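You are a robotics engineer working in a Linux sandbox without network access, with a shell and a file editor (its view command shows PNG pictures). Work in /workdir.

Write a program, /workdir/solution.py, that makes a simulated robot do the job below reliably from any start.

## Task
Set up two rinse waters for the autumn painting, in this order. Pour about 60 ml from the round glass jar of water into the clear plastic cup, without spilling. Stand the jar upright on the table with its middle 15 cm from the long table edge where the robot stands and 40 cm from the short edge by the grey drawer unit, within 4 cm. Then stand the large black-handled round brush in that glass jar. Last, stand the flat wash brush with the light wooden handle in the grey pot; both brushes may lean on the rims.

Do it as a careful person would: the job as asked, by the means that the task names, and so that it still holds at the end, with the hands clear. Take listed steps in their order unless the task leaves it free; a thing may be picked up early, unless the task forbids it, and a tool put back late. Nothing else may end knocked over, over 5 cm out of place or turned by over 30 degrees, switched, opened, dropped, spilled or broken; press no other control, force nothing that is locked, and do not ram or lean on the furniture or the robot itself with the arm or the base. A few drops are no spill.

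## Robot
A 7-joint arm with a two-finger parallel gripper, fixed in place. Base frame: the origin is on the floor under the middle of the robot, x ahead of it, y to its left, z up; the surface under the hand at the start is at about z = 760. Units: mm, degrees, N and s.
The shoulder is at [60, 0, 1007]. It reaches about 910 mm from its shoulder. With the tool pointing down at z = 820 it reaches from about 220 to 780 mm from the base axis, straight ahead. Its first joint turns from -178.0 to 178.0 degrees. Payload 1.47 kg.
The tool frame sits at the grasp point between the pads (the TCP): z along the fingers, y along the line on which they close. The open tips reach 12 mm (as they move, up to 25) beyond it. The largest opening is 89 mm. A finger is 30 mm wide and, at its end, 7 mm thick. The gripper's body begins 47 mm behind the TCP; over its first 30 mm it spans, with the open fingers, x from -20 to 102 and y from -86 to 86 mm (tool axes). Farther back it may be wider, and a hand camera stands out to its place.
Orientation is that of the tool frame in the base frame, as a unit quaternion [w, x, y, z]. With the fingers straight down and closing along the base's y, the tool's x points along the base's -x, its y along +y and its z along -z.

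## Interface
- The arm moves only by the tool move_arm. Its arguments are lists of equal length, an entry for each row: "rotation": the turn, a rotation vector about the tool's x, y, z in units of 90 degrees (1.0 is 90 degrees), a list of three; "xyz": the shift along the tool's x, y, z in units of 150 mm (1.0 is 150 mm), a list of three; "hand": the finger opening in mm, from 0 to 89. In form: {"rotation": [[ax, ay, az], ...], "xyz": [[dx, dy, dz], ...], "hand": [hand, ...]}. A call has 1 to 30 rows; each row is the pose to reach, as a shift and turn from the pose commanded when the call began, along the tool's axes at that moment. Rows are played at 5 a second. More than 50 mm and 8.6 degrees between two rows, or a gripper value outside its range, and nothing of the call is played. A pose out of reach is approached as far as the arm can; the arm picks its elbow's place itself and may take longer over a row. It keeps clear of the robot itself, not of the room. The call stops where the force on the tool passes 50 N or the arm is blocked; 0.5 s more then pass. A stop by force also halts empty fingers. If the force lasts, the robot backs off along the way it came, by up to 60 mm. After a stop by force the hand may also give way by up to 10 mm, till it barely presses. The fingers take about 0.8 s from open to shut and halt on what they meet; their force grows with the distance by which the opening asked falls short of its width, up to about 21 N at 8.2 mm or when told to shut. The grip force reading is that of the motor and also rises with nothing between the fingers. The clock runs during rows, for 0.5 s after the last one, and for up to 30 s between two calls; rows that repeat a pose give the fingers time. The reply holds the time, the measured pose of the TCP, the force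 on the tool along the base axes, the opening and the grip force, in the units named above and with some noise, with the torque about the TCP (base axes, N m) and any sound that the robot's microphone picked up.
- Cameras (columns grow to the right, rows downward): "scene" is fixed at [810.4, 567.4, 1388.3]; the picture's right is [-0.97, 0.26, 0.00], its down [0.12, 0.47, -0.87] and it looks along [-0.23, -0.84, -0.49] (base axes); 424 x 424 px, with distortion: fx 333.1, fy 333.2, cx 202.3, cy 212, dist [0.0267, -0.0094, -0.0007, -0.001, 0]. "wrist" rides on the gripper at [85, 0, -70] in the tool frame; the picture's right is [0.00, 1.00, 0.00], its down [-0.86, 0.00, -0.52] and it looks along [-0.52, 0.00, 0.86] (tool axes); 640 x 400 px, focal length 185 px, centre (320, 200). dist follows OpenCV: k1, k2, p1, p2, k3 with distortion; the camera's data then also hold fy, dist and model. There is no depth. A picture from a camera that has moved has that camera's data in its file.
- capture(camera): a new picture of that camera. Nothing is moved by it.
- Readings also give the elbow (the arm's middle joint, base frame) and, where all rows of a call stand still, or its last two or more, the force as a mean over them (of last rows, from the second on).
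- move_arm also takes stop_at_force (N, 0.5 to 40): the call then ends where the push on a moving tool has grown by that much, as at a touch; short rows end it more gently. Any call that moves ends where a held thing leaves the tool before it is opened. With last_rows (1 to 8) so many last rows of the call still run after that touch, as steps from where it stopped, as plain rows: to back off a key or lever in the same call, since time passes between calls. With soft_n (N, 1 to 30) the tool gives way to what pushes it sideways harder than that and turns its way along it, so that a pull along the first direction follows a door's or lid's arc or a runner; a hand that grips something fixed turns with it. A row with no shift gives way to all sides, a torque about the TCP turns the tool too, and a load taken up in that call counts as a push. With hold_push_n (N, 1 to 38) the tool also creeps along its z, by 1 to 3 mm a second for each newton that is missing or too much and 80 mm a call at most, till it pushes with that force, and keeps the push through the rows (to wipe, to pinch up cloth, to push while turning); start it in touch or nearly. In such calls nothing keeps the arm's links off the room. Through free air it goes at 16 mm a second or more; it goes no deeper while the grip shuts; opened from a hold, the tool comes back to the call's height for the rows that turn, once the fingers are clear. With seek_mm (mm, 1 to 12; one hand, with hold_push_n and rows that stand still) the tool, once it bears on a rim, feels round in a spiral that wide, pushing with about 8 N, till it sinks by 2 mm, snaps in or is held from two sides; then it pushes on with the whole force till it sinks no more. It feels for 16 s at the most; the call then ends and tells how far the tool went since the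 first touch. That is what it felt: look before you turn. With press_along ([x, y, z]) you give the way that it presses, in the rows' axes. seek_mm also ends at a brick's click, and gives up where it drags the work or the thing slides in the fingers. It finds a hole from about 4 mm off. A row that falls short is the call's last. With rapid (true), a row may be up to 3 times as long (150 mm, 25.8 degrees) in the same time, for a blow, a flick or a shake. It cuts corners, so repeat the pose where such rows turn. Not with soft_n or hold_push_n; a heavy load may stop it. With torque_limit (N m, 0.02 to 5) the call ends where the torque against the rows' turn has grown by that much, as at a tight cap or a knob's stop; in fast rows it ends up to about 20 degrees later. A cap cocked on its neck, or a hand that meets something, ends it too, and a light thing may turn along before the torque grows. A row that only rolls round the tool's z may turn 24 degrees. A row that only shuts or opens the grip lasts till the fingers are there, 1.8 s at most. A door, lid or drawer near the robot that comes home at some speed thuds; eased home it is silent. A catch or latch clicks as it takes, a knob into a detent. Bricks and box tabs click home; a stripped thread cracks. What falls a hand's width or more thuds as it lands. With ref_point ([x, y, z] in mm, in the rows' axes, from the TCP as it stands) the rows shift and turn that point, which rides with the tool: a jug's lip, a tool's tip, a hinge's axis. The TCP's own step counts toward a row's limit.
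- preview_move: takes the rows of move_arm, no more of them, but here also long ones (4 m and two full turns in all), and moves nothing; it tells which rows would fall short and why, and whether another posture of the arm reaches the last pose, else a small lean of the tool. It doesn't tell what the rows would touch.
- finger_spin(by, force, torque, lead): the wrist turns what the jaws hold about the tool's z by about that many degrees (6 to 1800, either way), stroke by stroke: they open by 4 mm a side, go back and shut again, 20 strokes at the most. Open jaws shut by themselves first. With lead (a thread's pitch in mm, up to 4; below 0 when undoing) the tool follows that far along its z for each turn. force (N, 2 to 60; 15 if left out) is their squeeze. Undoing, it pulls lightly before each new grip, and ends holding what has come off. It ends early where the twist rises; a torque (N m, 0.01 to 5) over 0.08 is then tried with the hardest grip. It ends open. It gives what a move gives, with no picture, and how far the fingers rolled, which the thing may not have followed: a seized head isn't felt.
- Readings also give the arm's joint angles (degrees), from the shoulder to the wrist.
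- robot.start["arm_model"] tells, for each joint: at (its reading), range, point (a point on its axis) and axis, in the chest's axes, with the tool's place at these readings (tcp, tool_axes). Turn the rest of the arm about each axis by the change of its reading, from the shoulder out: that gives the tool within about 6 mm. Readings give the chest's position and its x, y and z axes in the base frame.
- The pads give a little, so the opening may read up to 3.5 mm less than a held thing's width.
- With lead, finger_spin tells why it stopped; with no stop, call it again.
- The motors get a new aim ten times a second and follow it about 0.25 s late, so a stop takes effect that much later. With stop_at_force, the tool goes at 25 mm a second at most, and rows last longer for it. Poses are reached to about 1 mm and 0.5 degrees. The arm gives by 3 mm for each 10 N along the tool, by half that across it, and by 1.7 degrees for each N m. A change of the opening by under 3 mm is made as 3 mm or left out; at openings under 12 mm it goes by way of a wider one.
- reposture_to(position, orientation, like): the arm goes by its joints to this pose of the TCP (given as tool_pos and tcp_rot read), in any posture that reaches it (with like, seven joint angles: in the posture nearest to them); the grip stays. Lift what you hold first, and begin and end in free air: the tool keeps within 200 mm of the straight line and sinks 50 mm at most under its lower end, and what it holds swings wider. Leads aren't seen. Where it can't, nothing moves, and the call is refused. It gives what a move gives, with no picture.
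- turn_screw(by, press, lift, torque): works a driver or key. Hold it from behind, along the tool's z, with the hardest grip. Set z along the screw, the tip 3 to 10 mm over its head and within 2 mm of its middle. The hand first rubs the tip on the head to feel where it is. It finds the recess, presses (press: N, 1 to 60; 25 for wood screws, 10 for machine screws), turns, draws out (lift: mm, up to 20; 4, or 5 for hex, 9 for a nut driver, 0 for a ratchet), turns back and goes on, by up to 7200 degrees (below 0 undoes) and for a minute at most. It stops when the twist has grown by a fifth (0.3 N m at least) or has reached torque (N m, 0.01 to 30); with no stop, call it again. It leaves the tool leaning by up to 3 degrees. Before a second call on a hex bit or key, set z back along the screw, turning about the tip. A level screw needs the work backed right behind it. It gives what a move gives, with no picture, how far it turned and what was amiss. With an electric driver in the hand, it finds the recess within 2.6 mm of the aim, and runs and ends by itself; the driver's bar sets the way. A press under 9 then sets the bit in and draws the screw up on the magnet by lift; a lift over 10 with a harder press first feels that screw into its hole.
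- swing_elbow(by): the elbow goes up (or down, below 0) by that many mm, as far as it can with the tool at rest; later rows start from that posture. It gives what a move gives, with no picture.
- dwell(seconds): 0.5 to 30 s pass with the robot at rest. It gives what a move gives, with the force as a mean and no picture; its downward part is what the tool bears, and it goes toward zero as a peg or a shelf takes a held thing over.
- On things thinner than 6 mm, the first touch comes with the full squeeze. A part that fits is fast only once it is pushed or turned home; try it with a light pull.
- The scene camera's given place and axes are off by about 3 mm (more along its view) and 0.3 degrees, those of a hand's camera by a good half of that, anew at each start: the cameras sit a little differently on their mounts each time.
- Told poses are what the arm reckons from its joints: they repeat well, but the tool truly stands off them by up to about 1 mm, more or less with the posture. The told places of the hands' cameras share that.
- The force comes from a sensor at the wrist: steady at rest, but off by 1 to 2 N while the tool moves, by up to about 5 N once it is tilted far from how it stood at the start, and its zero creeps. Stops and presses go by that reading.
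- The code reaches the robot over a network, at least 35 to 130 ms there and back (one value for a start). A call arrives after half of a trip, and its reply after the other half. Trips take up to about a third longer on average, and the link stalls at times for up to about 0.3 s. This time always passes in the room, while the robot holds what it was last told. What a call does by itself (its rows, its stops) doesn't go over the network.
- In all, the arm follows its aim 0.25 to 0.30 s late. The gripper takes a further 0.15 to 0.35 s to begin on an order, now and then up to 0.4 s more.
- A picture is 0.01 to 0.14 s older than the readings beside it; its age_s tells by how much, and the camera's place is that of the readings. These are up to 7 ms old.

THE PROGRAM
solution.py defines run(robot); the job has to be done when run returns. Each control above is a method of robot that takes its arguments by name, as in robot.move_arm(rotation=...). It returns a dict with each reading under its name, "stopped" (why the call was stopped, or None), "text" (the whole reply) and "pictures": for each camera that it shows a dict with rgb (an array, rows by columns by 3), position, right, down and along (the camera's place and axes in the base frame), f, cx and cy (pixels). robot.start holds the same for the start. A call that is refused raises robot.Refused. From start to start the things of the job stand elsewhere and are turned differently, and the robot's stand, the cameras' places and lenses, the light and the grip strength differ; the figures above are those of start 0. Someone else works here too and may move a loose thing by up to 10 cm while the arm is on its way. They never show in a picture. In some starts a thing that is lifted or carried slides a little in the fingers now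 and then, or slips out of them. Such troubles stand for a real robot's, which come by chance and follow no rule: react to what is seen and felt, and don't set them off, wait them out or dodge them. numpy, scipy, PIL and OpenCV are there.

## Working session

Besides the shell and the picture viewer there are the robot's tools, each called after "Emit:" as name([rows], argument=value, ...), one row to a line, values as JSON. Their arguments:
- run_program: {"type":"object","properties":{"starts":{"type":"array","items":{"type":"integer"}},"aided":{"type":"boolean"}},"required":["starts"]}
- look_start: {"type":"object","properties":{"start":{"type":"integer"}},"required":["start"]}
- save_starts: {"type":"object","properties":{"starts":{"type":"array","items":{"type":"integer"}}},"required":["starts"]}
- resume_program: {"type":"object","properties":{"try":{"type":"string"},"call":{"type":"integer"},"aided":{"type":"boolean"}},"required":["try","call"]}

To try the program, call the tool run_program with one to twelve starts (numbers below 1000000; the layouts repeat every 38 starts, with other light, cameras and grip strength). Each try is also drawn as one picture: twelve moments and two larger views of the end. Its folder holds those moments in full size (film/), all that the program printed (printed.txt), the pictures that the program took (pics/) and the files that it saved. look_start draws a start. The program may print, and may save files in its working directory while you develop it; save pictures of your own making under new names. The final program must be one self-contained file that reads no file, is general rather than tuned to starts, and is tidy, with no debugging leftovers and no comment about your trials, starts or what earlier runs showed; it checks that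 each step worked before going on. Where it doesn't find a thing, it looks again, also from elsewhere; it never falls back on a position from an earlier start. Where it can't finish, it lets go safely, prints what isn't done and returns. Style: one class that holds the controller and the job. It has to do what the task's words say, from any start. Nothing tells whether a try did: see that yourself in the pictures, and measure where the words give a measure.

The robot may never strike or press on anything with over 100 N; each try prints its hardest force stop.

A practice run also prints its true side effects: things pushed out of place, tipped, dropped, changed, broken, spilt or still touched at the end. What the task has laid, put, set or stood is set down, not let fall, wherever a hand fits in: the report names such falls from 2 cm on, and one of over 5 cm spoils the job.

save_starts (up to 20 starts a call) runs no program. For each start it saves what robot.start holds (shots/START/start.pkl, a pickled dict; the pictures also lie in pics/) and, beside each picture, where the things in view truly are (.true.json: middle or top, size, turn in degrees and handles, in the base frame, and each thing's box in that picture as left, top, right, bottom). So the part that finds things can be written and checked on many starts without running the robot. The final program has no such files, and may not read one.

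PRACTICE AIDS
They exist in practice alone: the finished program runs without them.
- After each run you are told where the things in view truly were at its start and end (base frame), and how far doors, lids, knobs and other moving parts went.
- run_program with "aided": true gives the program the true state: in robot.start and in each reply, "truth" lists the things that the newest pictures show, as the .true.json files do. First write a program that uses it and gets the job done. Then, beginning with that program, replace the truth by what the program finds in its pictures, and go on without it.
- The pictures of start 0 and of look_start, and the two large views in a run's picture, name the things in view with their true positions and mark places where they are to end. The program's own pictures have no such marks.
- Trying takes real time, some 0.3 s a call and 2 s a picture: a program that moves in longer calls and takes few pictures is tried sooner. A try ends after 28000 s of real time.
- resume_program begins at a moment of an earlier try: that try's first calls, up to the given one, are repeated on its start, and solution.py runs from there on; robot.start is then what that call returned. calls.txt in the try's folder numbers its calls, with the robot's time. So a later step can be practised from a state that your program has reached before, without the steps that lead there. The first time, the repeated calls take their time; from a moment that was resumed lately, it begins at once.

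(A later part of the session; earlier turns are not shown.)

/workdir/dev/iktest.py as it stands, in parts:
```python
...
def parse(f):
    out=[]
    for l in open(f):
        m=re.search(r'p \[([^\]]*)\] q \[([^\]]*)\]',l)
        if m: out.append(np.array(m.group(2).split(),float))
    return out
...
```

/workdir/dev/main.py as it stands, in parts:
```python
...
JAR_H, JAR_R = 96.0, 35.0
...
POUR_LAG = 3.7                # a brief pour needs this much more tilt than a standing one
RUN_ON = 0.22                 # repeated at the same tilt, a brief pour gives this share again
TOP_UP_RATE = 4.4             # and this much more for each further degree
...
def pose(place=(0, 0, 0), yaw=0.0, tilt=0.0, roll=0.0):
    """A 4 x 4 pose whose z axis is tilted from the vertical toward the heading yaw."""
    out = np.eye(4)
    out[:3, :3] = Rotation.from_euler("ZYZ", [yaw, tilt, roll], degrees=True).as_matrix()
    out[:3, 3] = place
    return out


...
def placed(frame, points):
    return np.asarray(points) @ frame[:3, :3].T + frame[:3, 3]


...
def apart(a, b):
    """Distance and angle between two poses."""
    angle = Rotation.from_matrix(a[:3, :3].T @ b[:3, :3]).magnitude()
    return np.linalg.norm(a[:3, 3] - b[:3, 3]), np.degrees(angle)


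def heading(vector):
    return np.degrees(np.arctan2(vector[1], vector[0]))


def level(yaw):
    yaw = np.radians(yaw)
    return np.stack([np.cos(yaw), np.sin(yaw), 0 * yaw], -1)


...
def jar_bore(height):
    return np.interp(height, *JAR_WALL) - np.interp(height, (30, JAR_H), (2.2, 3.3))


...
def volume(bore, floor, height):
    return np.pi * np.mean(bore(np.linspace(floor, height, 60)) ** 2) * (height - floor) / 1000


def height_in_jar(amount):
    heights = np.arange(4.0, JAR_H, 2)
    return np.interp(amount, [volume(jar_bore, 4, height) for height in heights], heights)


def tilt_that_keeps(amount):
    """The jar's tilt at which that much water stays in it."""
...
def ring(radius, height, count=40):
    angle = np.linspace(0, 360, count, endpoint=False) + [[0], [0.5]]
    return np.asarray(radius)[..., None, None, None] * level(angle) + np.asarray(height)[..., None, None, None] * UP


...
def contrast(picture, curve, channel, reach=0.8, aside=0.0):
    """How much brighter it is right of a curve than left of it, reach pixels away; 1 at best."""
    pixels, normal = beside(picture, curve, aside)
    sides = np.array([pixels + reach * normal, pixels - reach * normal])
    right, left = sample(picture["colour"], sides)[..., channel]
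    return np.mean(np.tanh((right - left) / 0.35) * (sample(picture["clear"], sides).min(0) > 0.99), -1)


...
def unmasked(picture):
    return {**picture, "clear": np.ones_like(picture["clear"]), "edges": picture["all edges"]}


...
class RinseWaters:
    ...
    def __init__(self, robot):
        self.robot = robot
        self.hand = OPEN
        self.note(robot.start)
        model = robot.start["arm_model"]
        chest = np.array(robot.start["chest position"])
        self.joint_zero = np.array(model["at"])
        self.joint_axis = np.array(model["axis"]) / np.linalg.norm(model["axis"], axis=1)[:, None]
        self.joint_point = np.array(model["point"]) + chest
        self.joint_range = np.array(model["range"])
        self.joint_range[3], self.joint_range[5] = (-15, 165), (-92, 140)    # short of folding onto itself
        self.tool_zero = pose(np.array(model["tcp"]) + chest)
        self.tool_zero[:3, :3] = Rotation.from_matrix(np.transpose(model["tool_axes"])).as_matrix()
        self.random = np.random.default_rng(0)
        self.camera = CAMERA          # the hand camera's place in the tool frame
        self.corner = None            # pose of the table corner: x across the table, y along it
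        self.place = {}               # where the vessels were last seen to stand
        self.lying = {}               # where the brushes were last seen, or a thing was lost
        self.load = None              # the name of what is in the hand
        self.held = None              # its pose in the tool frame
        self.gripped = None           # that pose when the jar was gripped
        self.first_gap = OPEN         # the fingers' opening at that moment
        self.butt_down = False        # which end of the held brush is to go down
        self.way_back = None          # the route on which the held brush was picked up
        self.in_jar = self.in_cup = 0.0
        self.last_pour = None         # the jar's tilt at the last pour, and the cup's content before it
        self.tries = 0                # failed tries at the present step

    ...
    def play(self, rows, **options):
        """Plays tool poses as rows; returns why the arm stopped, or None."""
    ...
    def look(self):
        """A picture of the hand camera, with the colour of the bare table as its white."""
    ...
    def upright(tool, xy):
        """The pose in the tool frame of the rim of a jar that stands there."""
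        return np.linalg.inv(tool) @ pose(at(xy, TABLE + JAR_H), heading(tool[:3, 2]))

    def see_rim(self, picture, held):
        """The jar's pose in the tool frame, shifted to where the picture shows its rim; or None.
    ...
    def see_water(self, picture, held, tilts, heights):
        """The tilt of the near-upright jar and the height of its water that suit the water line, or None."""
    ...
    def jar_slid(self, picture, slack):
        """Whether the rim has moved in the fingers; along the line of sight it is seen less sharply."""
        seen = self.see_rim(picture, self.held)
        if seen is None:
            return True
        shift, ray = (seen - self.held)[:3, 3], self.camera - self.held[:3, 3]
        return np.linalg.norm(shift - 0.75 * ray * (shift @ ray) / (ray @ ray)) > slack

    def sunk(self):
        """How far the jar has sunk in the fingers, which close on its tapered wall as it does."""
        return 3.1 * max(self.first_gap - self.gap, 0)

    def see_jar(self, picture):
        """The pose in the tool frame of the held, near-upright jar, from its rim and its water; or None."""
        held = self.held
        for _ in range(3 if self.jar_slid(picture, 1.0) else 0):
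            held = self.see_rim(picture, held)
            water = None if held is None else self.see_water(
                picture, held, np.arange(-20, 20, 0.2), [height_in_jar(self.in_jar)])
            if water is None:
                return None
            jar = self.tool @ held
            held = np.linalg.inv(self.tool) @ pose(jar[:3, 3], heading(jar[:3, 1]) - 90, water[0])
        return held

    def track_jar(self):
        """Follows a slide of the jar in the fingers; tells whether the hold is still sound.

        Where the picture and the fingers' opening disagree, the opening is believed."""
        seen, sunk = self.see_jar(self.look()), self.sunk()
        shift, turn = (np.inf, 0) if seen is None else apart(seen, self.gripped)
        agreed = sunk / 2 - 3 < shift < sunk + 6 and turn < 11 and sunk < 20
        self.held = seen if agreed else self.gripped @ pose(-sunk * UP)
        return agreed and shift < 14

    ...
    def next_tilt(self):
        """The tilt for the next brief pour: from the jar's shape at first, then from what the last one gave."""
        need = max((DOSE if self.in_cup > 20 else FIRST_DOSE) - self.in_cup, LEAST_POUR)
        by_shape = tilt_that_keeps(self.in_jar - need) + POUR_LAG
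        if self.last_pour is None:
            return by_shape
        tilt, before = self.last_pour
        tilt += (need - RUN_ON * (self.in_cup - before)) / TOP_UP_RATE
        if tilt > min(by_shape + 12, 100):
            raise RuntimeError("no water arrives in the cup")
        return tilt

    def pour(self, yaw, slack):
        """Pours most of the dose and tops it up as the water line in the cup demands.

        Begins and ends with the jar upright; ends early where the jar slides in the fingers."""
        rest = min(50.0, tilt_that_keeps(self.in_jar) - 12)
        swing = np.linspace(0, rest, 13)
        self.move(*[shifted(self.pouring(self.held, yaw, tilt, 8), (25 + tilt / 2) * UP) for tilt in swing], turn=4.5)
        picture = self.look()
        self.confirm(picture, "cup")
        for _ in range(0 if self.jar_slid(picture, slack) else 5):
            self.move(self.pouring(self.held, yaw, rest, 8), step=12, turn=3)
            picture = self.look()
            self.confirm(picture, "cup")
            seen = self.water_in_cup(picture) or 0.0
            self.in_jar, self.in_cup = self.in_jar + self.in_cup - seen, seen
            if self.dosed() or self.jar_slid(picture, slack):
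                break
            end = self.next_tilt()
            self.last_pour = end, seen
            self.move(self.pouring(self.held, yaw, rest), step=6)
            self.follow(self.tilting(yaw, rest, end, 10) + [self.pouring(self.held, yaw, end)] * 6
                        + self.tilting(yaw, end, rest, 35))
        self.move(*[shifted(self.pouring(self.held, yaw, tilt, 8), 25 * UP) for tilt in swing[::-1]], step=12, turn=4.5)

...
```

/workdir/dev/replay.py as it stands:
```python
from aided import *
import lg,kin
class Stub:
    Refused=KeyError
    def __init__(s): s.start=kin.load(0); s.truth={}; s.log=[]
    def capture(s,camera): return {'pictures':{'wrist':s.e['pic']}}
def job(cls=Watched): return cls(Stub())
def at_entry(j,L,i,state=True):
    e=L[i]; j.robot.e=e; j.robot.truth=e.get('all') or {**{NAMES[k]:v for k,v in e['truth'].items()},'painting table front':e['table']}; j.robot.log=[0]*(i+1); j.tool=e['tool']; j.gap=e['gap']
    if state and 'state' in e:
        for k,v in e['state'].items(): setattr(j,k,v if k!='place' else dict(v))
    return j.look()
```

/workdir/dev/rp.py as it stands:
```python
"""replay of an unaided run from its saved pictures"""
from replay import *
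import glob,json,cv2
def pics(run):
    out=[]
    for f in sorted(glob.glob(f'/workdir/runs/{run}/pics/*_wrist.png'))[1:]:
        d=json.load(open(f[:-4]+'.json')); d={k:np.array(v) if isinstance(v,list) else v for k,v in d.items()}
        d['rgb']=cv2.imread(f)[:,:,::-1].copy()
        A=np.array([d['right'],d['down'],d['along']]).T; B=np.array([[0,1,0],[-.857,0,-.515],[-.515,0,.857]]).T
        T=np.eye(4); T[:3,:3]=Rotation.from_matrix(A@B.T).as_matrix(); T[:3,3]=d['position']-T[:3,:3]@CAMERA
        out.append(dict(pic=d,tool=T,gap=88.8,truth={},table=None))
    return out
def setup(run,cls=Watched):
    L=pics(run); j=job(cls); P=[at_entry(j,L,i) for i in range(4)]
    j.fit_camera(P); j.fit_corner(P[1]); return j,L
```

View /workdir/m.png

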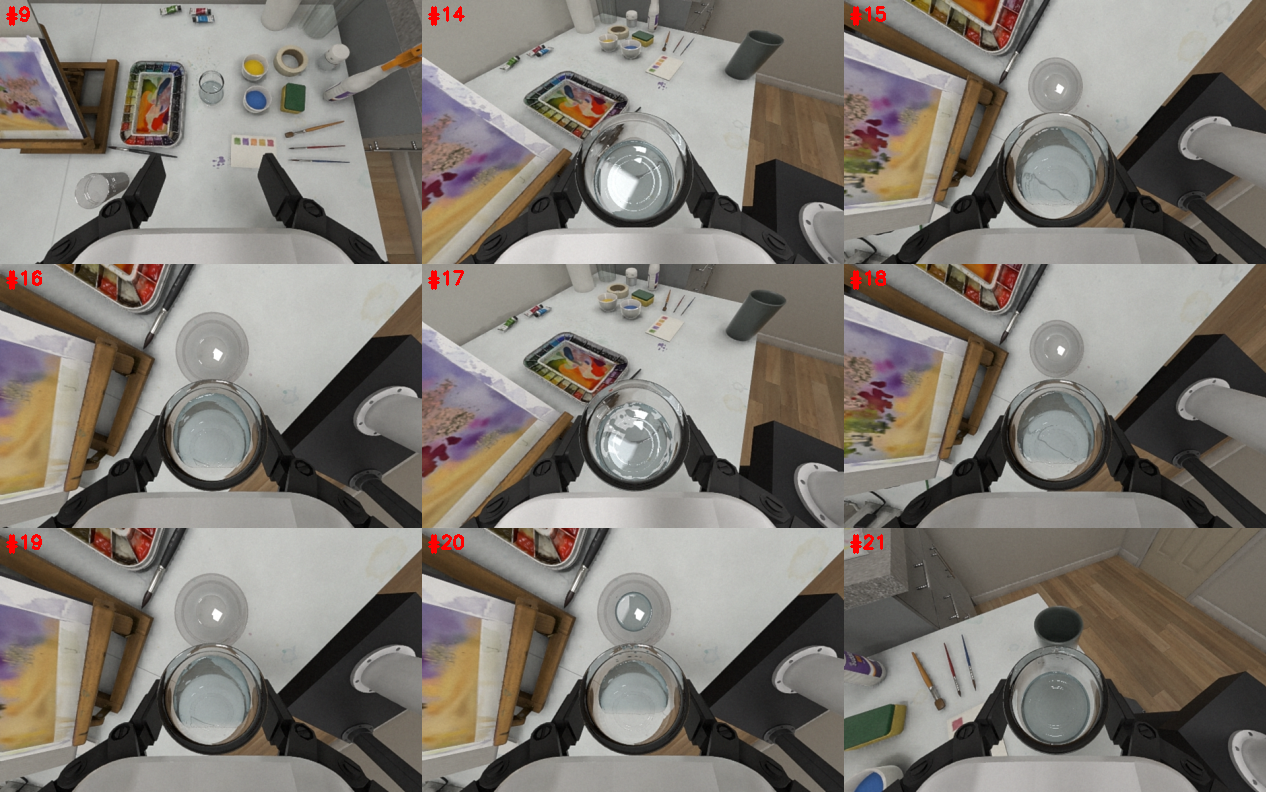

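```bash
cd /workdir/dev; cat > t28.py <<'EOF'
from rp import *
import sys
np.set_printoptions(precision=1,suppress=True)
j,L=setup('023_start426438',RinseWaters)
for e in L: e['gap']=84
p=at_entry(j,L,13); ex=j.upright(j.tool,np.array([764.,-199])); held=j.see_rim(p,ex); w=j.see_water(p,held,[0],np.arange(12,75,.2))
print('grip',held[:3,3],w,volume(jar_bore,4,w[1])); j.held=j.gripped=held; j.in_jar=volume(jar_bore,4,w[1]); j.load='jar'
for i in range(14,22):
    p=at_entry(j,L,i); s=j.see_rim(p,j.gripped)
    d=np.linalg.inv(j.gripped)@s
    print(i,'rim shift (jar frame)',d[:3,3],'tool',(s-j.gripped)[:3,3])
    if i==21: j.in_jar-=62
    if i in(14,17,21):
        jar=j.tool@s; print('   tilt if unturned',np.degrees(np.arctan2(jar[:3,2]@level(heading(jar[:3,1])-90),jar[2,2])))
        pic=unmasked(p); frame = pose(jar[:3, 3], heading(jar[:3, 1]) - 90)
        tl=np.arange(-10,10.1,1); h=height_in_jar(j.in_jar)+0*tl; t=np.radians(tl)
        mid=(h-JAR_H)[:,None]*np.c_[np.sin(t),0*t,np.cos(t)]
        fs=ring(jar_bore(h),0,72)[:,:,np.r_[0:18,55:72]]+mid[:,None,None]
        print('   ',' '.join('%d:%.2f'%x for x in zip(tl,contrast(pic,placed(frame,fs),0))))
        j.held=j.gripped; sj=j.see_jar(p); print('   see_jar',None if sj is None else apart(sj,j.gripped))
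EOF
python3 t28.py; python3 - <<'EOF'
import glob,cv2,numpy as np
F=sorted(glob.glob('/workdir/runs/023_start426438/pics/*_wrist.png'))[1:]
ims=[cv2.resize(cv2.imread(F[i])[160:360,220:420],None,fx=3,fy=3,interpolation=cv2.INTER_CUBIC) for i in (13,14,17,21)]
cv2.imwrite('/workdir/m.png',np.vstack([np.hstack(ims[:2]),np.hstack(ims[2:])]))
EOF
```

```text
grip [ 35.9  -0.2 -14.5] [ 0.  36.4] 152.34401014218054
14 rim shift (jar frame) [ 0.1 -0.7 -3.8] tool [-3.3  0.7  1.9]
   tilt if unturned 0.046914256895517314
    -10:-0.02 -9:-0.03 -8:-0.06 -7:-0.03 -6:0.01 -5:0.04 -4:0.05 -3:0.08 -2:0.20 -1:0.31 0:0.13 1:-0.04 2:0.00 3:-0.06 4:-0.03 5:0.05 6:-0.05 7:-0.12 8:-0.07 9:0.03 10:0.03
   see_jar (np.float64(3.9935183099475013), np.float64(1.46507551927203))
15 rim shift (jar frame) [ 0.5 -0.8 -4. ] tool [-3.3  0.8  2.3]
16 rim shift (jar frame) [ 0.9 -0.5 -8. ] tool [-6.7  0.5  4.5]
17 rim shift (jar frame) [ 0.7 -0.5 -8.1] tool [-6.8  0.5  4.5]
   tilt if unturned 1.9032154295375652
    -10:0.02 -9:0.03 -8:0.06 -7:0.07 -6:0.07 -5:0.12 -4:0.18 -3:0.22 -2:0.22 -1:0.18 0:0.17 1:0.14 2:-0.01 3:-0.12 4:-0.07 5:0.04 6:0.06 7:-0.05 8:-0.09 9:-0.03 10:0.04
   see_jar (np.float64(9.326135212149225), np.float64(5.705432112118401))
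18 rim shift (jar frame) [ 0.9 -0.5 -8. ] tool [-6.7  0.5  4.5]
19 rim shift (jar frame) [ 0.9 -0.5 -8. ] tool [-6.6  0.5  4.5]
20 rim shift (jar frame) [ 0.8 -0.6 -8. ] tool [-6.7  0.6  4.5]
21 rim shift (jar frame) [  0.5  -0.1 -12.1] tool [-10.4   0.1   6.2]
   tilt if unturned 5.562243702181218
    -10:-0.02 -9:-0.02 -8:-0.02 -7:-0.01 -6:0.00 -5:0.02 -4:0.05 -3:0.07 -2:0.10 -1:0.15 0:0.28 1:0.51 2:0.55 3:0.40 4:0.21 5:0.11 6:0.06 7:0.01 8:-0.00 9:0.00 10:0.01
   see_jar (np.float64(13.990173339533223), np.float64(5.378601400310024))
```

View /workdir/m.png

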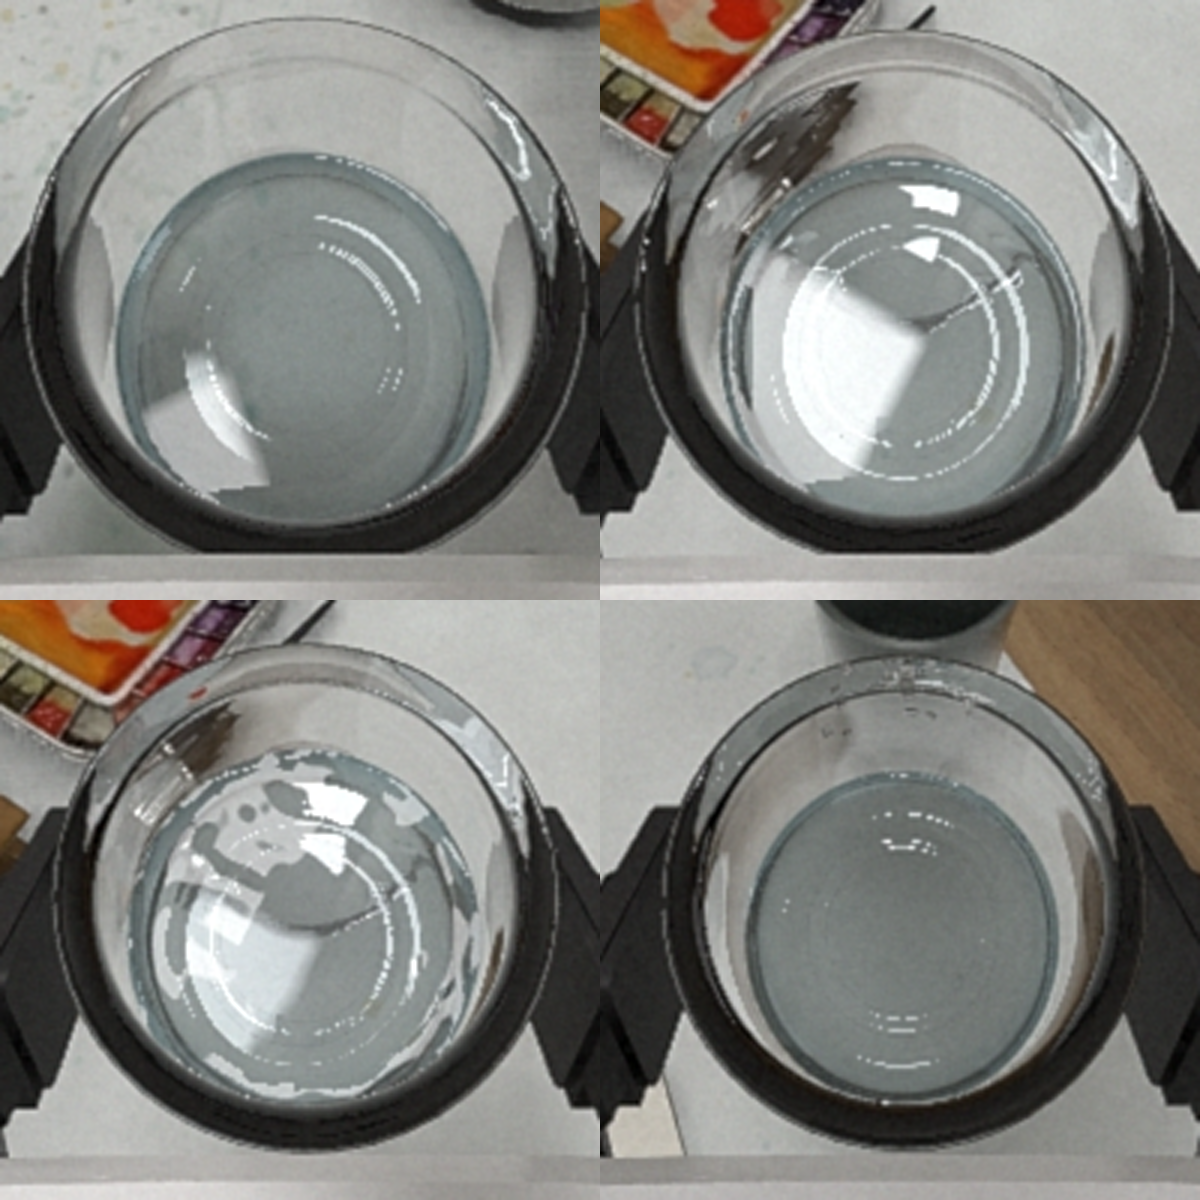

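```bash
cd /workdir/dev; cp main.py main_023.py; python3 - <<'EOF'
s=open('main.py').read()
def rep(a,b):
    global s
    assert s.count(a)==1,(a,s.count(a))
    s=s.replace(a,b)
rep('''    def see_jar(self, picture):
        """The pose in the tool frame of the held, near-upright jar, from its rim and its water; or None."""
        held = self.held
        for _ in range(3 if self.jar_slid(picture, 1.0) else 0):
''','''    def see_jar(self):
        """The pose in the tool frame of the held, near-upright jar, from its rim and its water; or None."""
        if not self.jar_slid(self.look(), 1.0):
            return self.held
        self.play([self.tool] * 12)    # the water has to be calm to show the jar's tilt
        picture, held = self.look(), self.held
        for _ in range(3):
''')
rep('''self.see_jar(self.look()), self.sunk()''','''self.see_jar(), self.sunk()''')
rep('''        """The tilt for the next brief pour: from the jar's shape at first, then from what the last one gave."""
''','''        """The tilt for the next brief pour: from the jar's shape at first, then from what the last one gave.

        Where the hold has changed in between, the more cautious of the two counts."""
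''')
rep('''        tilt, before = self.last_pour
        tilt += (need - RUN_ON * (self.in_cup - before)) / TOP_UP_RATE
''','''        tilt, before, held = self.last_pour
        tilt += (need - RUN_ON * (self.in_cup - before)) / TOP_UP_RATE
        if held is not self.held:
            return min(tilt, by_shape - POUR_LAG)
''')
rep('''            self.last_pour = end, seen
''','''            self.last_pour = end, seen, self.held
''')
rep('''# the jar's tilt at the last pour, and the cup's content before it''','''# the last pour's tilt, the cup's content before it, and the hold''')
open('main.py','w').write(s)
EOF
grep -n "see_jar\|last_pour" *.py | grep -v "main_0"; cat > t29.py <<'EOF'
from main import *
for J in (130,150,180,210,250):
    T1=tilt_that_keeps(J-35)+POUR_LAG
    for got in (30,44,50):
        need=max(60-got,10); T2=T1+(need-RUN_ON*got)/TOP_UP_RATE
        print(J,got,'T1 %.1f relative %.1f shape-lag %.1f'%(T1,T2,tilt_that_keeps(J-got-need)))
EOF
python3 t29.py
```

```text
aided.py:57:    def water_in_cup(s,p): r=super().water_in_cup(p); s.say('IN CUP',r,'%.2f'%FITS[-1],'after',s.last_pour and s.last_pour[0]); return r
main.py:350:        self.last_pour = None         # the last pour's tilt, the cup's content before it, and the hold
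main.py:887:    def see_jar(self):
main.py:907:        seen, sunk = self.see_jar(), self.sunk()
main.py:1046:        if self.last_pour is None:
main.py:1048:        tilt, before, held = self.last_pour
main.py:1074:            self.last_pour = end, seen, self.held
main_v4.py:348:        self.last_pour = None         # the jar's tilt at the last pour, and the cup's content before it
main_v4.py:876:    def see_jar(self, picture):
main_v4.py:893:        seen, sunk = self.see_jar(self.look()), self.sunk()
main_v4.py:1030:        if self.last_pour is None:
main_v4.py:1032:        tilt, before = self.last_pour
main_v4.py:1056:            self.last_pour = end, seen
t28.py:20:        j.held=j.gripped; sj=j.see_jar(p); print('   see_jar',None if sj is None else apart(sj,j.gripped))
130 30 T1 76.9 relative 82.2 shape-lag 77.7
130 44 T1 76.9 relative 78.3 shape-lag 77.7
130 50 T1 76.9 relative 76.6 shape-lag 77.7
150 30 T1 73.5 relative 78.8 shape-lag 74.0
150 44 T1 73.5 relative 74.9 shape-lag 74.0
150 50 T1 73.5 relative 73.2 shape-lag 74.0
180 30 T1 68.8 relative 74.1 shape-lag 69.0
180 44 T1 68.8 relative 70.2 shape-lag 69.0
180 50 T1 68.8 relative 68.5 shape-lag 69.0
210 30 T1 64.4 relative 69.7 shape-lag 64.3
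210 44 T1 64.4 relative 65.8 shape-lag 64.3
210 50 T1 64.4 relative 64.2 shape-lag 64.3
250 30 T1 58.8 relative 64.1 shape-lag 58.6
250 44 T1 58.8 relative 60.3 shape-lag 58.6
250 50 T1 58.8 relative 58.6 shape-lag 58.6
```

```bash
cd /workdir/dev; cp main.py ../solution.py; python3 -c "import ast;ast.parse(open('../solution.py').read())"; awk 'length>120' ../solution.py; python3 -m pyflakes ../solution.py 2>&1 | head; python3 -c "
print([38*(20000+377*i)+l for i,l in enumerate([3,8,12,15,17,19,23,26,29,33,36,4,9,14,16,18,20])])"
```

```text
python3.13: No module named pyflakes
[760003, 774334, 788664, 802993, 817321, 831649, 845979, 860308, 874637, 888967, 903296, 917590, 931921, 946252, 960580, 974908, 989236]
```

Emit:
run_program(starts=[426438,635425,658646,681865,705086,728305,751512,760003,774334,788664,802993,817321])

```text
start 426438: the program ran to its end; ended at 236 s after 110 calls; force stops 0; side effects: none; picture: runs/024_start426438/film.png
truly, at the start (base frame, mm): glass water jar middle [764.0, -199.0, 808.0], turned 20.0 degrees; clear plastic cup middle [474.0, 86.0, 808.0], turned 140.0 degrees; painting table front top [375.0, 180.0, 760.0], turned -90.0 degrees; large round brush middle [567.0, 25.0, 766.0], turned 82.0 degrees; flat wash brush middle [648.0, -551.0, 766.0], turned 104.0 degrees; grey brush pot middle [306.0, -446.0, 820.0], turned -104.0 degrees
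truly, at the end (base frame, mm): glass water jar middle [390.0, -312.0, 808.0], turned -80.0 degrees; clear plastic cup middle [474.0, 86.0, 808.0], turned 140.0 degrees; painting table front top [375.0, 180.0, 760.0], turned -90.0 degrees; large round brush middle [368.0, -334.0, 865.0], turned 44.0 degrees; flat wash brush middle [325.0, -438.0, 854.0], turned 30.0 degrees; grey brush pot middle [306.0, -446.0, 820.0], turned -104.0 degrees
truly, parts that move: water spray bottle trigger turns from 0 (shut) to 20 (open) degrees: -0 at the start, -0 to -0 on the way, -0 at the end; easel frame turns from 33 (shut) to 60 (open) degrees: 33.2 at the start, 33.2 to 33.2 on the way, 33.2 at the end; easel prop turns from 0 (shut) to -30 (open) degrees: 0.2 at the start, 0.2 to 0.2 on the way, 0.2 at the end; dial turns from 0 (shut) to 355 (open) degrees: 0 at the start, 0 to 0 on the way, 0 at the end
Done, with about 58 ml in the cup.

start 635425: the program ran to its end; ended at 225 s after 114 calls; force stops 0; side effects: none; picture: runs/024_start635425/film.png
truly, at the start (base frame, mm): glass water jar middle [785.0, -19.0, 808.0], turned 37.0 degrees; clear plastic cup middle [337.0, 218.0, 808.0], turned 9.0 degrees; painting table front top [325.0, 380.0, 760.0], turned -90.0 degrees; large round brush middle [517.0, 225.0, 766.0], turned 82.0 degrees; flat wash brush middle [532.0, -499.0, 766.0], turned -179.0 degrees; grey brush pot middle [289.0, -404.0, 820.0], turned -101.0 degrees; autumn painting middle [648.0, 497.0, 898.0], turned -90.0 degrees
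truly, at the end (base frame, mm): glass water jar middle [339.0, -113.0, 808.0], turned 69.0 degrees; clear plastic cup middle [337.0, 218.0, 808.0], turned 9.0 degrees; large round brush middle [317.0, -136.0, 865.0], turned 45.0 degrees; flat wash brush middle [276.0, -420.0, 854.0], turned -135.0 degrees; grey brush pot middle [289.0, -404.0, 820.0], turned -101.0 degrees
truly, parts that move: water spray bottle trigger turns from 0 (shut) to 20 (open) degrees: -0 at the start, -0 to -0 on the way, -0 at the end; easel frame turns from 33 (shut) to 60 (open) degrees: 33.2 at the start, 33.2 to 33.2 on the way, 33.2 at the end; easel top clamp slides from 0 (shut) to 85 (open) mm: -0 at the start, -0 to -0 on the way, -0 at the end; easel prop turns from 0 (shut) to -30 (open) degrees: 0.2 at the start, 0.2 to 0.2 on the way, 0.2 at the end; dial turns from 0 (shut) to 355 (open) degrees: 0 at the start, 0 to 0 on the way, 0 at the end; top studio unit drawer slides from 0 (shut) to 475 (open) mm: 0 at the start, 0 to 0 on the way, 0 at the end
Done, with about 64 ml in the cup.

start 658646: the program ran to its end; ended at 221 s after 107 calls; force stops 0; side effects: none; picture: runs/024_start658646/film.png
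truly, at the start (base frame, mm): glass water jar middle [958.0, -54.0, 808.0], turned -94.0 degrees; clear plastic cup middle [284.0, -84.0, 808.0], turned 61.0 degrees; painting table front top [325.0, 280.0, 760.0], turned -90.0 degrees; large round brush middle [517.0, 125.0, 766.0], turned 82.0 degrees; flat wash brush middle [580.0, -450.0, 766.0], turned 86.0 degrees; grey brush pot middle [346.0, -462.0, 820.0], turned -27.0 degrees; autumn painting middle [648.0, 397.0, 898.0], turned -90.0 degrees; easel frame middle [654.0, 384.0, 887.0], turned to 33.2 degrees (shut 33.0, open 60.0); grey drawing board middle [678.0, 451.0, 908.0], turned -90.0 degrees; easel top clamp middle [806.0, 382.0, 1006.0], slid to -0.0 (shut 0.0, open 85.0); table easel middle [680.0, 375.0, 784.0], turned -90.0 degrees; mixing tray middle [682.0, 97.0, 771.0], turned -91.0 degrees
truly, at the end (base frame, mm): glass water jar middle [339.0, -211.0, 808.0], turned -51.0 degrees; clear plastic cup middle [284.0, -84.0, 808.0], turned 61.0 degrees; painting table front top [325.0, 280.0, 760.0], turned -90.0 degrees; large round brush middle [323.0, -238.0, 866.0], turned 60.0 degrees; flat wash brush middle [365.0, -454.0, 854.0], turned 29.0 degrees; grey brush pot middle [346.0, -462.0, 820.0], turned -27.0 degrees; rigger brush middle [490.0, -450.0, 763.0], turned 88.0 degrees; fine round brush middle [535.0, -450.0, 763.0], turned 93.0 degrees
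truly, parts that move: easel frame turns from 33 (shut) to 60 (open) degrees: 33.2 at the start, 33.2 to 33.2 on the way, 33.2 at the end; easel top clamp slides from 0 (shut) to 85 (open) mm: -0 at the start, -0 to -0 on the way, -0 at the end; water spray bottle trigger turns from 0 (shut) to 20 (open) degrees: -0 at the start, -0 to -0 on the way, -0 at the end; dial turns from 0 (shut) to 355 (open) degrees: 0 at the start, 0 to 0 on the way, 0 at the end
Done, with about 61 ml in the cup.

start 681865: the program ran to its end; ended at 190 s after 73 calls; force stops 0; side effects: none; picture: runs/024_start681865/film.png
truly, at the start (base frame, mm): glass water jar middle [815.0, -125.0, 808.0], turned -46.0 degrees; clear plastic cup middle [230.0, 144.0, 808.0], turned 74.0 degrees; painting table front top [325.0, 280.0, 760.0], turned -90.0 degrees; large round brush middle [517.0, 125.0, 766.0], turned 82.0 degrees; flat wash brush middle [580.0, -450.0, 766.0], turned 86.0 degrees; grey brush pot middle [353.0, -340.0, 820.0], turned -4.0 degrees; colour swatch panel middle [520.0, -240.0, 762.0], turned -93.0 degrees
truly, at the end (base frame, mm): glass water jar middle [379.0, -75.0, 808.0], turned 8.0 degrees; clear plastic cup middle [230.0, 144.0, 808.0], turned 74.0 degrees; painting table front top [325.0, 280.0, 760.0], turned -90.0 degrees; large round brush middle [517.0, 125.0, 766.0], turned 82.0 degrees; flat wash brush middle [580.0, -450.0, 766.0], turned 86.0 degrees; grey brush pot middle [353.0, -340.0, 820.0], turned -4.0 degrees; colour swatch panel middle [520.0, -240.0, 762.0], turned -93.0 degrees; blue wash dish middle [690.0, -250.0, 781.0], turned -90.0 degrees; fine round brush middle [535.0, -450.0, 763.0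], turned 93.0 degrees
truly, parts that move: water spray bottle trigger turns from 0 (shut) to 20 (open) degrees: -0 at the start, -0 to -0 on the way, -0 at the end; easel frame turns from 33 (shut) to 60 (open) degrees: 33.2 at the start, 33.2 to 33.2 on the way, 33.2 at the end
Setback: the jar left the fingers
Setback: the arm stopped: stopped in row 4: the arm was blocked (arm near the robot's body); the commanded pose is now the measured one
Setback: no clear way was found for the jar
Setback: no clear way was found for the jar
Setback: no clear way was found for the jar
Setback: no clear way was found for the jar
Setback: no clear way was found for the jar
Setback: no clear way was found for the jar
Not done: pour about 60 ml into the cup; stand the jar at its place; stand the round brush in the jar; stand the flat brush in the pot

start 705086: the program ran to its end; ended at 216 s after 109 calls; force stops 0; side effects: none; picture: runs/024_start705086/film.png
truly, at the start (base frame, mm): glass water jar middle [935.0, 84.0, 808.0], turned 120.0 degrees; clear plastic cup middle [235.0, 218.0, 808.0], turned -24.0 degrees; painting table front top [325.0, 580.0, 760.0], turned -90.0 degrees; large round brush middle [517.0, 425.0, 766.0], turned 82.0 degrees; flat wash brush middle [577.0, -139.0, 766.0], turned -86.0 degrees; grey brush pot middle [408.0, -142.0, 820.0], turned -90.0 degrees
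truly, at the end (base frame, mm): glass water jar middle [338.0, 92.0, 808.0], turned -2.0 degrees; clear plastic cup middle [235.0, 218.0, 808.0], turned -24.0 degrees; painting table front top [325.0, 580.0, 760.0], turned -90.0 degrees; large round brush middle [339.0, 60.0, 866.0], turned 92.0 degrees; flat wash brush middle [399.0, -162.0, 854.0], turned -121.0 degrees; grey brush pot middle [408.0, -143.0, 820.0], turned -91.0 degrees; rigger brush middle [490.0, -150.0, 763.0], turned 88.0 degrees; water spray bottle trigger middle [709.0, -201.0, 940.0], turned to -0.0 degrees (shut 0.0, open 20.0); fine round brush middle [535.0, -150.0, 763.0], turned 93.0 degrees; water spray bottle middle [720.0, -230.0, 872.0], turned -70.0 degrees
truly, parts that move: water spray bottle trigger turns from 0 (shut) to 20 (open) degrees: -0 at the start, -0 to -0 on the way, -0 at the end; dial turns from 0 (shut) to 355 (open) degrees: 0 at the start, 0 to 0 on the way, 0 at the end; easel frame turns from 33 (shut) to 60 (open) degrees: 33.2 at the start, 33.2 to 33.2 on the way, 33.2 at the end; easel prop turns from 0 (shut) to -30 (open) degrees: 0.2 at the start, 0.2 to 0.2 on the way, 0.2 at the end; easel top clamp slides from 0 (shut) to 85 (open) mm: -0 at the start, -0 to -0 on the way, -0 at the end
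Done, with about 59 ml in the cup.

start 728305: the program ran to its end; ended at 239 s after 119 calls; force stops 0; side effects: none; picture: runs/024_start728305/film.png
truly, at the start (base frame, mm): glass water jar middle [948.0, 25.0, 808.0], turned 177.0 degrees; clear plastic cup middle [409.0, 218.0, 808.0], turned 119.0 degrees; painting table front top [325.0, 380.0, 760.0], turned -90.0 degrees; large round brush middle [517.0, 225.0, 766.0], turned 82.0 degrees; flat wash brush middle [609.0, -371.0, 766.0], turned 93.0 degrees; grey brush pot middle [350.0, -268.0, 820.0], turned 27.0 degrees
truly, at the end (base frame, mm): glass water jar middle [340.0, -111.0, 808.0], turned 42.0 degrees; clear plastic cup middle [409.0, 218.0, 808.0], turned 119.0 degrees; painting table front top [325.0, 380.0, 760.0], turned -90.0 degrees; large round brush middle [326.0, -139.0, 865.0], turned 62.0 degrees; flat wash brush middle [361.0, -251.0, 854.0], turned 58.0 degrees; grey brush pot middle [350.0, -267.0, 820.0], turned 26.0 degrees; rigger brush middle [490.0, -350.0, 763.0], turned 88.0 degrees; fine round brush middle [535.0, -350.0, 763.0], turned 93.0 degrees; colour swatch panel middle [520.0, -140.0, 762.0], turned -93.0 degrees
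truly, parts that move: easel top clamp slides from 0 (shut) to 85 (open) mm: -0 at the start, -0 to -0 on the way, -0 at the end; easel frame turns from 33 (shut) to 60 (open) degrees: 33.2 at the start, 33.2 to 33.2 on the way, 33.2 at the end; easel prop turns from 0 (shut) to -30 (open) degrees: 0.2 at the start, 0.2 to 0.2 on the way, 0.2 at the end; water spray bottle trigger turns from 0 (shut) to 20 (open) degrees: -0 at the start, -0 to -0 on the way, -0 at the end; dial turns from 0 (shut) to 355 (open) degrees: 0 at the start, 0 to 0 on the way, 0 at the end
Setback: the round brush is not where it was
Done, with about 61 ml in the cup.

start 751512: the program ran to its end; ended at 237 s after 116 calls; force stops 0; side effects: none; picture: runs/024_start751512/film.png
truly, at the start (base frame, mm): glass water jar middle [709.0, -230.0, 808.0], turned 55.0 degrees; clear plastic cup middle [382.0, -65.0, 808.0], turned 13.0 degrees; painting table front top [325.0, 180.0, 760.0], turned -90.0 degrees; large round brush middle [517.0, 25.0, 766.0], turned 82.0 degrees; flat wash brush middle [580.0, -550.0, 766.0], turned 86.0 degrees; grey brush pot middle [343.0, -570.0, 820.0], turned -148.0 degrees
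truly, at the end (base frame, mm): glass water jar middle [343.0, -313.0, 808.0], turned -27.0 degrees; clear plastic cup middle [382.0, -65.0, 808.0], turned 13.0 degrees; painting table front top [325.0, 180.0, 760.0], turned -90.0 degrees; large round brush middle [365.0, -288.0, 867.0], turned 46.0 degrees; flat wash brush middle [363.0, -571.0, 854.0], turned 1.0 degrees; grey brush pot middle [343.0, -570.0, 820.0], turned -148.0 degrees; rigger brush middle [490.0, -550.0, 763.0], turned 88.0 degrees; fine round brush middle [535.0, -550.0, 763.0], turned 93.0 degrees
truly, parts that move: water spray bottle trigger turns from 0 (shut) to 20 (open) degrees: -0 at the start, -0 to -0 on the way, -0 at the end; easel frame turns from 33 (shut) to 60 (open) degrees: 33.2 at the start, 33.2 to 33.2 on the way, 33.2 at the end; easel top clamp slides from 0 (shut) to 85 (open) mm: -0 at the start, -0 to -0 on the way, -0 at the end; easel prop turns from 0 (shut) to -30 (open) degrees: 0.2 at the start, 0.2 to 0.2 on the way, 0.2 at the end; dial turns from 0 (shut) to 355 (open) degrees: 0 at the start, 0 to 0 on the way, 0 at the end
Setback: the round brush is not where it was
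Done, with about 60 ml in the cup.

start 760003: the program ran to its end; ended at 230 s after 117 calls; force stops 0; side effects: none; picture: runs/024_start760003/film.png
truly, at the start (base frame, mm): glass water jar middle [757.0, -146.0, 808.0], turned 5.0 degrees; clear plastic cup middle [297.0, 130.0, 808.0], turned 9.0 degrees; painting table front top [325.0, 230.0, 760.0], turned -90.0 degrees; large round brush middle [517.0, 75.0, 766.0], turned 82.0 degrees; flat wash brush middle [580.0, -500.0, 766.0], turned 86.0 degrees; grey brush pot middle [237.0, -423.0, 820.0], turned 3.0 degrees; autumn painting middle [648.0, 347.0, 898.0], turned -90.0 degrees; easel frame middle [654.0, 334.0, 887.0], turned to 33.2 degrees (shut 33.0, open 60.0); grey drawing board middle [678.0, 401.0, 908.0], turned -90.0 degrees
truly, at the end (base frame, mm): glass water jar middle [342.0, -260.0, 808.0], turned -1.0 degrees; clear plastic cup middle [297.0, 130.0, 808.0], turned 9.0 degrees; painting table front top [325.0, 230.0, 760.0], turned -90.0 degrees; large round brush middle [321.0, -284.0, 865.0], turned 46.0 degrees; flat wash brush middle [217.0, -426.0, 854.0], turned -166.0 degrees; grey brush pot middle [237.0, -423.0, 820.0], turned 3.0 degrees
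truly, parts that move: easel frame turns from 33 (shut) to 60 (open) degrees: 33.2 at the start, 33.2 to 33.2 on the way, 33.2 at the end; water spray bottle trigger turns from 0 (shut) to 20 (open) degrees: -0 at the start, -0 to -0 on the way, -0 at the end; easel top clamp slides from 0 (shut) to 85 (open) mm: -0 at the start, -0 to -0 on the way, -0 at the end; easel prop turns from 0 (shut) to -30 (open) degrees: 0.2 at the start, 0.2 to 0.2 on the way, 0.2 at the end; dial turns from 0 (shut) to 355 (open) degrees: 0 at the start, 0 to 0 on the way, 0 at the end
Setback: the round brush is not where it was
Done, with about 63 ml in the cup.

start 774334: the program ran to its end; ended at 190 s after 105 calls; force stops 0; side effects: none; picture: runs/024_start774334/film.png
truly, at the start (base frame, mm): glass water jar middle [893.0, -27.0, 808.0], turned -162.0 degrees; clear plastic cup middle [414.0, 295.0, 808.0], turned -34.0 degrees; painting table front top [325.0, 380.0, 760.0], turned -90.0 degrees; large round brush middle [517.0, 225.0, 766.0], turned 82.0 degrees; flat wash brush middle [580.0, -350.0, 766.0], turned 86.0 degrees; grey brush pot middle [317.0, -384.0, 820.0], turned 169.0 degrees
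truly, at the end (base frame, mm): glass water jar middle [341.0, -107.0, 808.0], turned 82.0 degrees; clear plastic cup middle [414.0, 295.0, 808.0], turned -34.0 degrees; painting table front top [325.0, 380.0, 760.0], turned -90.0 degrees; large round brush middle [324.0, -134.0, 865.0], turned 60.0 degrees; flat wash brush middle [333.0, -370.0, 854.0], turned 45.0 degrees; grey brush pot middle [318.0, -384.0, 820.0], turned 170.0 degrees; rigger brush middle [490.0, -350.0, 763.0], turned 88.0 degrees
truly, parts that move: water spray bottle trigger turns from 0 (shut) to 20 (open) degrees: -0 at the start, -0 to -0 on the way, -0 at the end; easel frame turns from 33 (shut) to 60 (open) degrees: 33.2 at the start, 33.2 to 33.2 on the way, 33.2 at the end; easel top clamp slides from 0 (shut) to 85 (open) mm: -0 at the start, -0 to -0 on the way, -0 at the end; dial turns from 0 (shut) to 355 (open) degrees: 0 at the start, 0 to 0 on the way, 0 at the end
Done, with about 60 ml in the cup.

start 788664: the program ran to its end; ended at 277 s after 141 calls; force stops 0; side effects: none; picture: runs/024_start788664/film.png
truly, at the start (base frame, mm): glass water jar middle [779.0, -261.0, 808.0], turned -57.0 degrees; clear plastic cup middle [244.0, -142.0, 808.0], turned -15.0 degrees; painting table front top [325.0, 130.0, 760.0], turned -90.0 degrees; large round brush middle [517.0, -25.0, 766.0], turned 82.0 degrees; flat wash brush middle [580.0, -600.0, 766.0], turned 86.0 degrees; grey brush pot middle [241.0, -529.0, 820.0], turned -160.0 degrees
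truly, at the end (base frame, mm): glass water jar middle [339.0, -363.0, 808.0], turned -143.0 degrees; clear plastic cup middle [244.0, -142.0, 808.0], turned -15.0 degrees; painting table front top [325.0, 130.0, 760.0], turned -90.0 degrees; large round brush middle [309.0, -370.0, 865.0], turned 15.0 degrees; flat wash brush middle [262.0, -525.0, 854.0], turned 17.0 degrees; grey brush pot middle [242.0, -529.0, 820.0], turned -160.0 degrees
truly, parts that move: water spray bottle trigger turns from 0 (shut) to 20 (open) degrees: -0 at the start, -0 to -0 on the way, -0 at the end; easel frame turns from 33 (shut) to 60 (open) degrees: 33.2 at the start, 33.2 to 33.2 on the way, 33.2 at the end; easel top clamp slides from 0 (shut) to 85 (open) mm: -0 at the start, -0 to -0 on the way, -0 at the end; dial turns from 0 (shut) to 355 (open) degrees: 0 at the start, 0 to 0 on the way, 0 at the end
Setback: the round brush is not where it was
Setback: the round brush left the fingers
Done, with about 59 ml in the cup.

start 802993: the program ran to its end; ended at 214 s after 105 calls; force stops 0; side effects: none; picture: runs/024_start802993/film.png
truly, at the start (base frame, mm): glass water jar middle [716.0, -281.0, 808.0], turned 79.0 degrees; clear plastic cup middle [242.0, -175.0, 808.0], turned 65.0 degrees; painting table front top [325.0, 130.0, 760.0], turned -90.0 degrees; large round brush middle [517.0, -25.0, 766.0], turned 82.0 degrees; flat wash brush middle [580.0, -600.0, 766.0], turned 86.0 degrees; grey brush pot middle [325.0, -563.0, 820.0], turned -121.0 degrees; colour swatch panel middle [520.0, -390.0, 762.0], turned -93.0 degrees
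truly, at the end (base frame, mm): glass water jar middle [342.0, -360.0, 808.0], turned 6.0 degrees; clear plastic cup middle [242.0, -175.0, 808.0], turned 65.0 degrees; painting table front top [325.0, 130.0, 760.0], turned -90.0 degrees; large round brush middle [320.0, -383.0, 866.0], turned 46.0 degrees; flat wash brush middle [346.0, -562.0, 854.0], turned 13.0 degrees; grey brush pot middle [325.0, -563.0, 820.0], turned -121.0 degrees; rigger brush middle [490.0, -600.0, 763.0], turned 88.0 degrees
truly, parts that move: water spray bottle trigger turns from 0 (shut) to 20 (open) degrees: -0 at the start, -0 to -0 on the way, -0 at the end; easel frame turns from 33 (shut) to 60 (open) degrees: 33.2 at the start, 33.2 to 33.2 on the way, 33.2 at the end; easel top clamp slides from 0 (shut) to 85 (open) mm: -0 at the start, -0 to -0 on the way, -0 at the end; dial turns from 0 (shut) to 355 (open) degrees: 0 at the start, 0 to 0 on the way, 0 at the end
Done, with about 61 ml in the cup.

start 817321: the program ran to its end; ended at 252 s after 131 calls; force stops 0; side effects: none; picture: runs/024_start817321/film.png
truly, at the start (base frame, mm): glass water jar middle [949.0, -8.0, 808.0], turned -118.0 degrees; clear plastic cup middle [397.0, 128.0, 808.0], turned 129.0 degrees; painting table front top [325.0, 480.0, 760.0], turned -90.0 degrees; large round brush middle [517.0, 325.0, 766.0], turned 82.0 degrees; flat wash brush middle [442.0, -309.0, 766.0], turned -90.0 degrees; grey brush pot middle [356.0, -257.0, 820.0], turned 107.0 degrees; colour swatch panel middle [520.0, -40.0, 762.0], turned -93.0 degrees
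truly, at the end (base frame, mm): glass water jar middle [342.0, -10.0, 808.0], turned 47.0 degrees; clear plastic cup middle [397.0, 128.0, 808.0], turned 129.0 degrees; painting table front top [325.0, 480.0, 760.0], turned -90.0 degrees; large round brush middle [326.0, -37.0, 866.0], turned 60.0 degrees; flat wash brush middle [336.0, -262.0, 854.0], turned -165.0 degrees; grey brush pot middle [355.0, -258.0, 820.0], turned 106.0 degrees; rigger brush middle [490.0, -250.0, 763.0], turned 88.0 degrees; fine round brush middle [535.0, -250.0, 763.0], turned 93.0 degrees
truly, parts that move: water spray bottle trigger turns from 0 (shut) to 20 (open) degrees: -0 at the start, -0 to -0 on the way, -0 at the end; dial turns from 0 (shut) to 355 (open) degrees: 0 at the start, 0 to 0 on the way, 0 at the end; easel frame turns from 33 (shut) to 60 (open) degrees: 33.2 at the start, 33.2 to 33.2 on the way, 33.2 at the end; top studio unit drawer slides from 0 (shut) to 475 (open) mm: 0 at the start, 0 to 0 on the way, 0 at the end
Setback: the flat brush left the fingers
Done, with about 60 ml in the cup.
```

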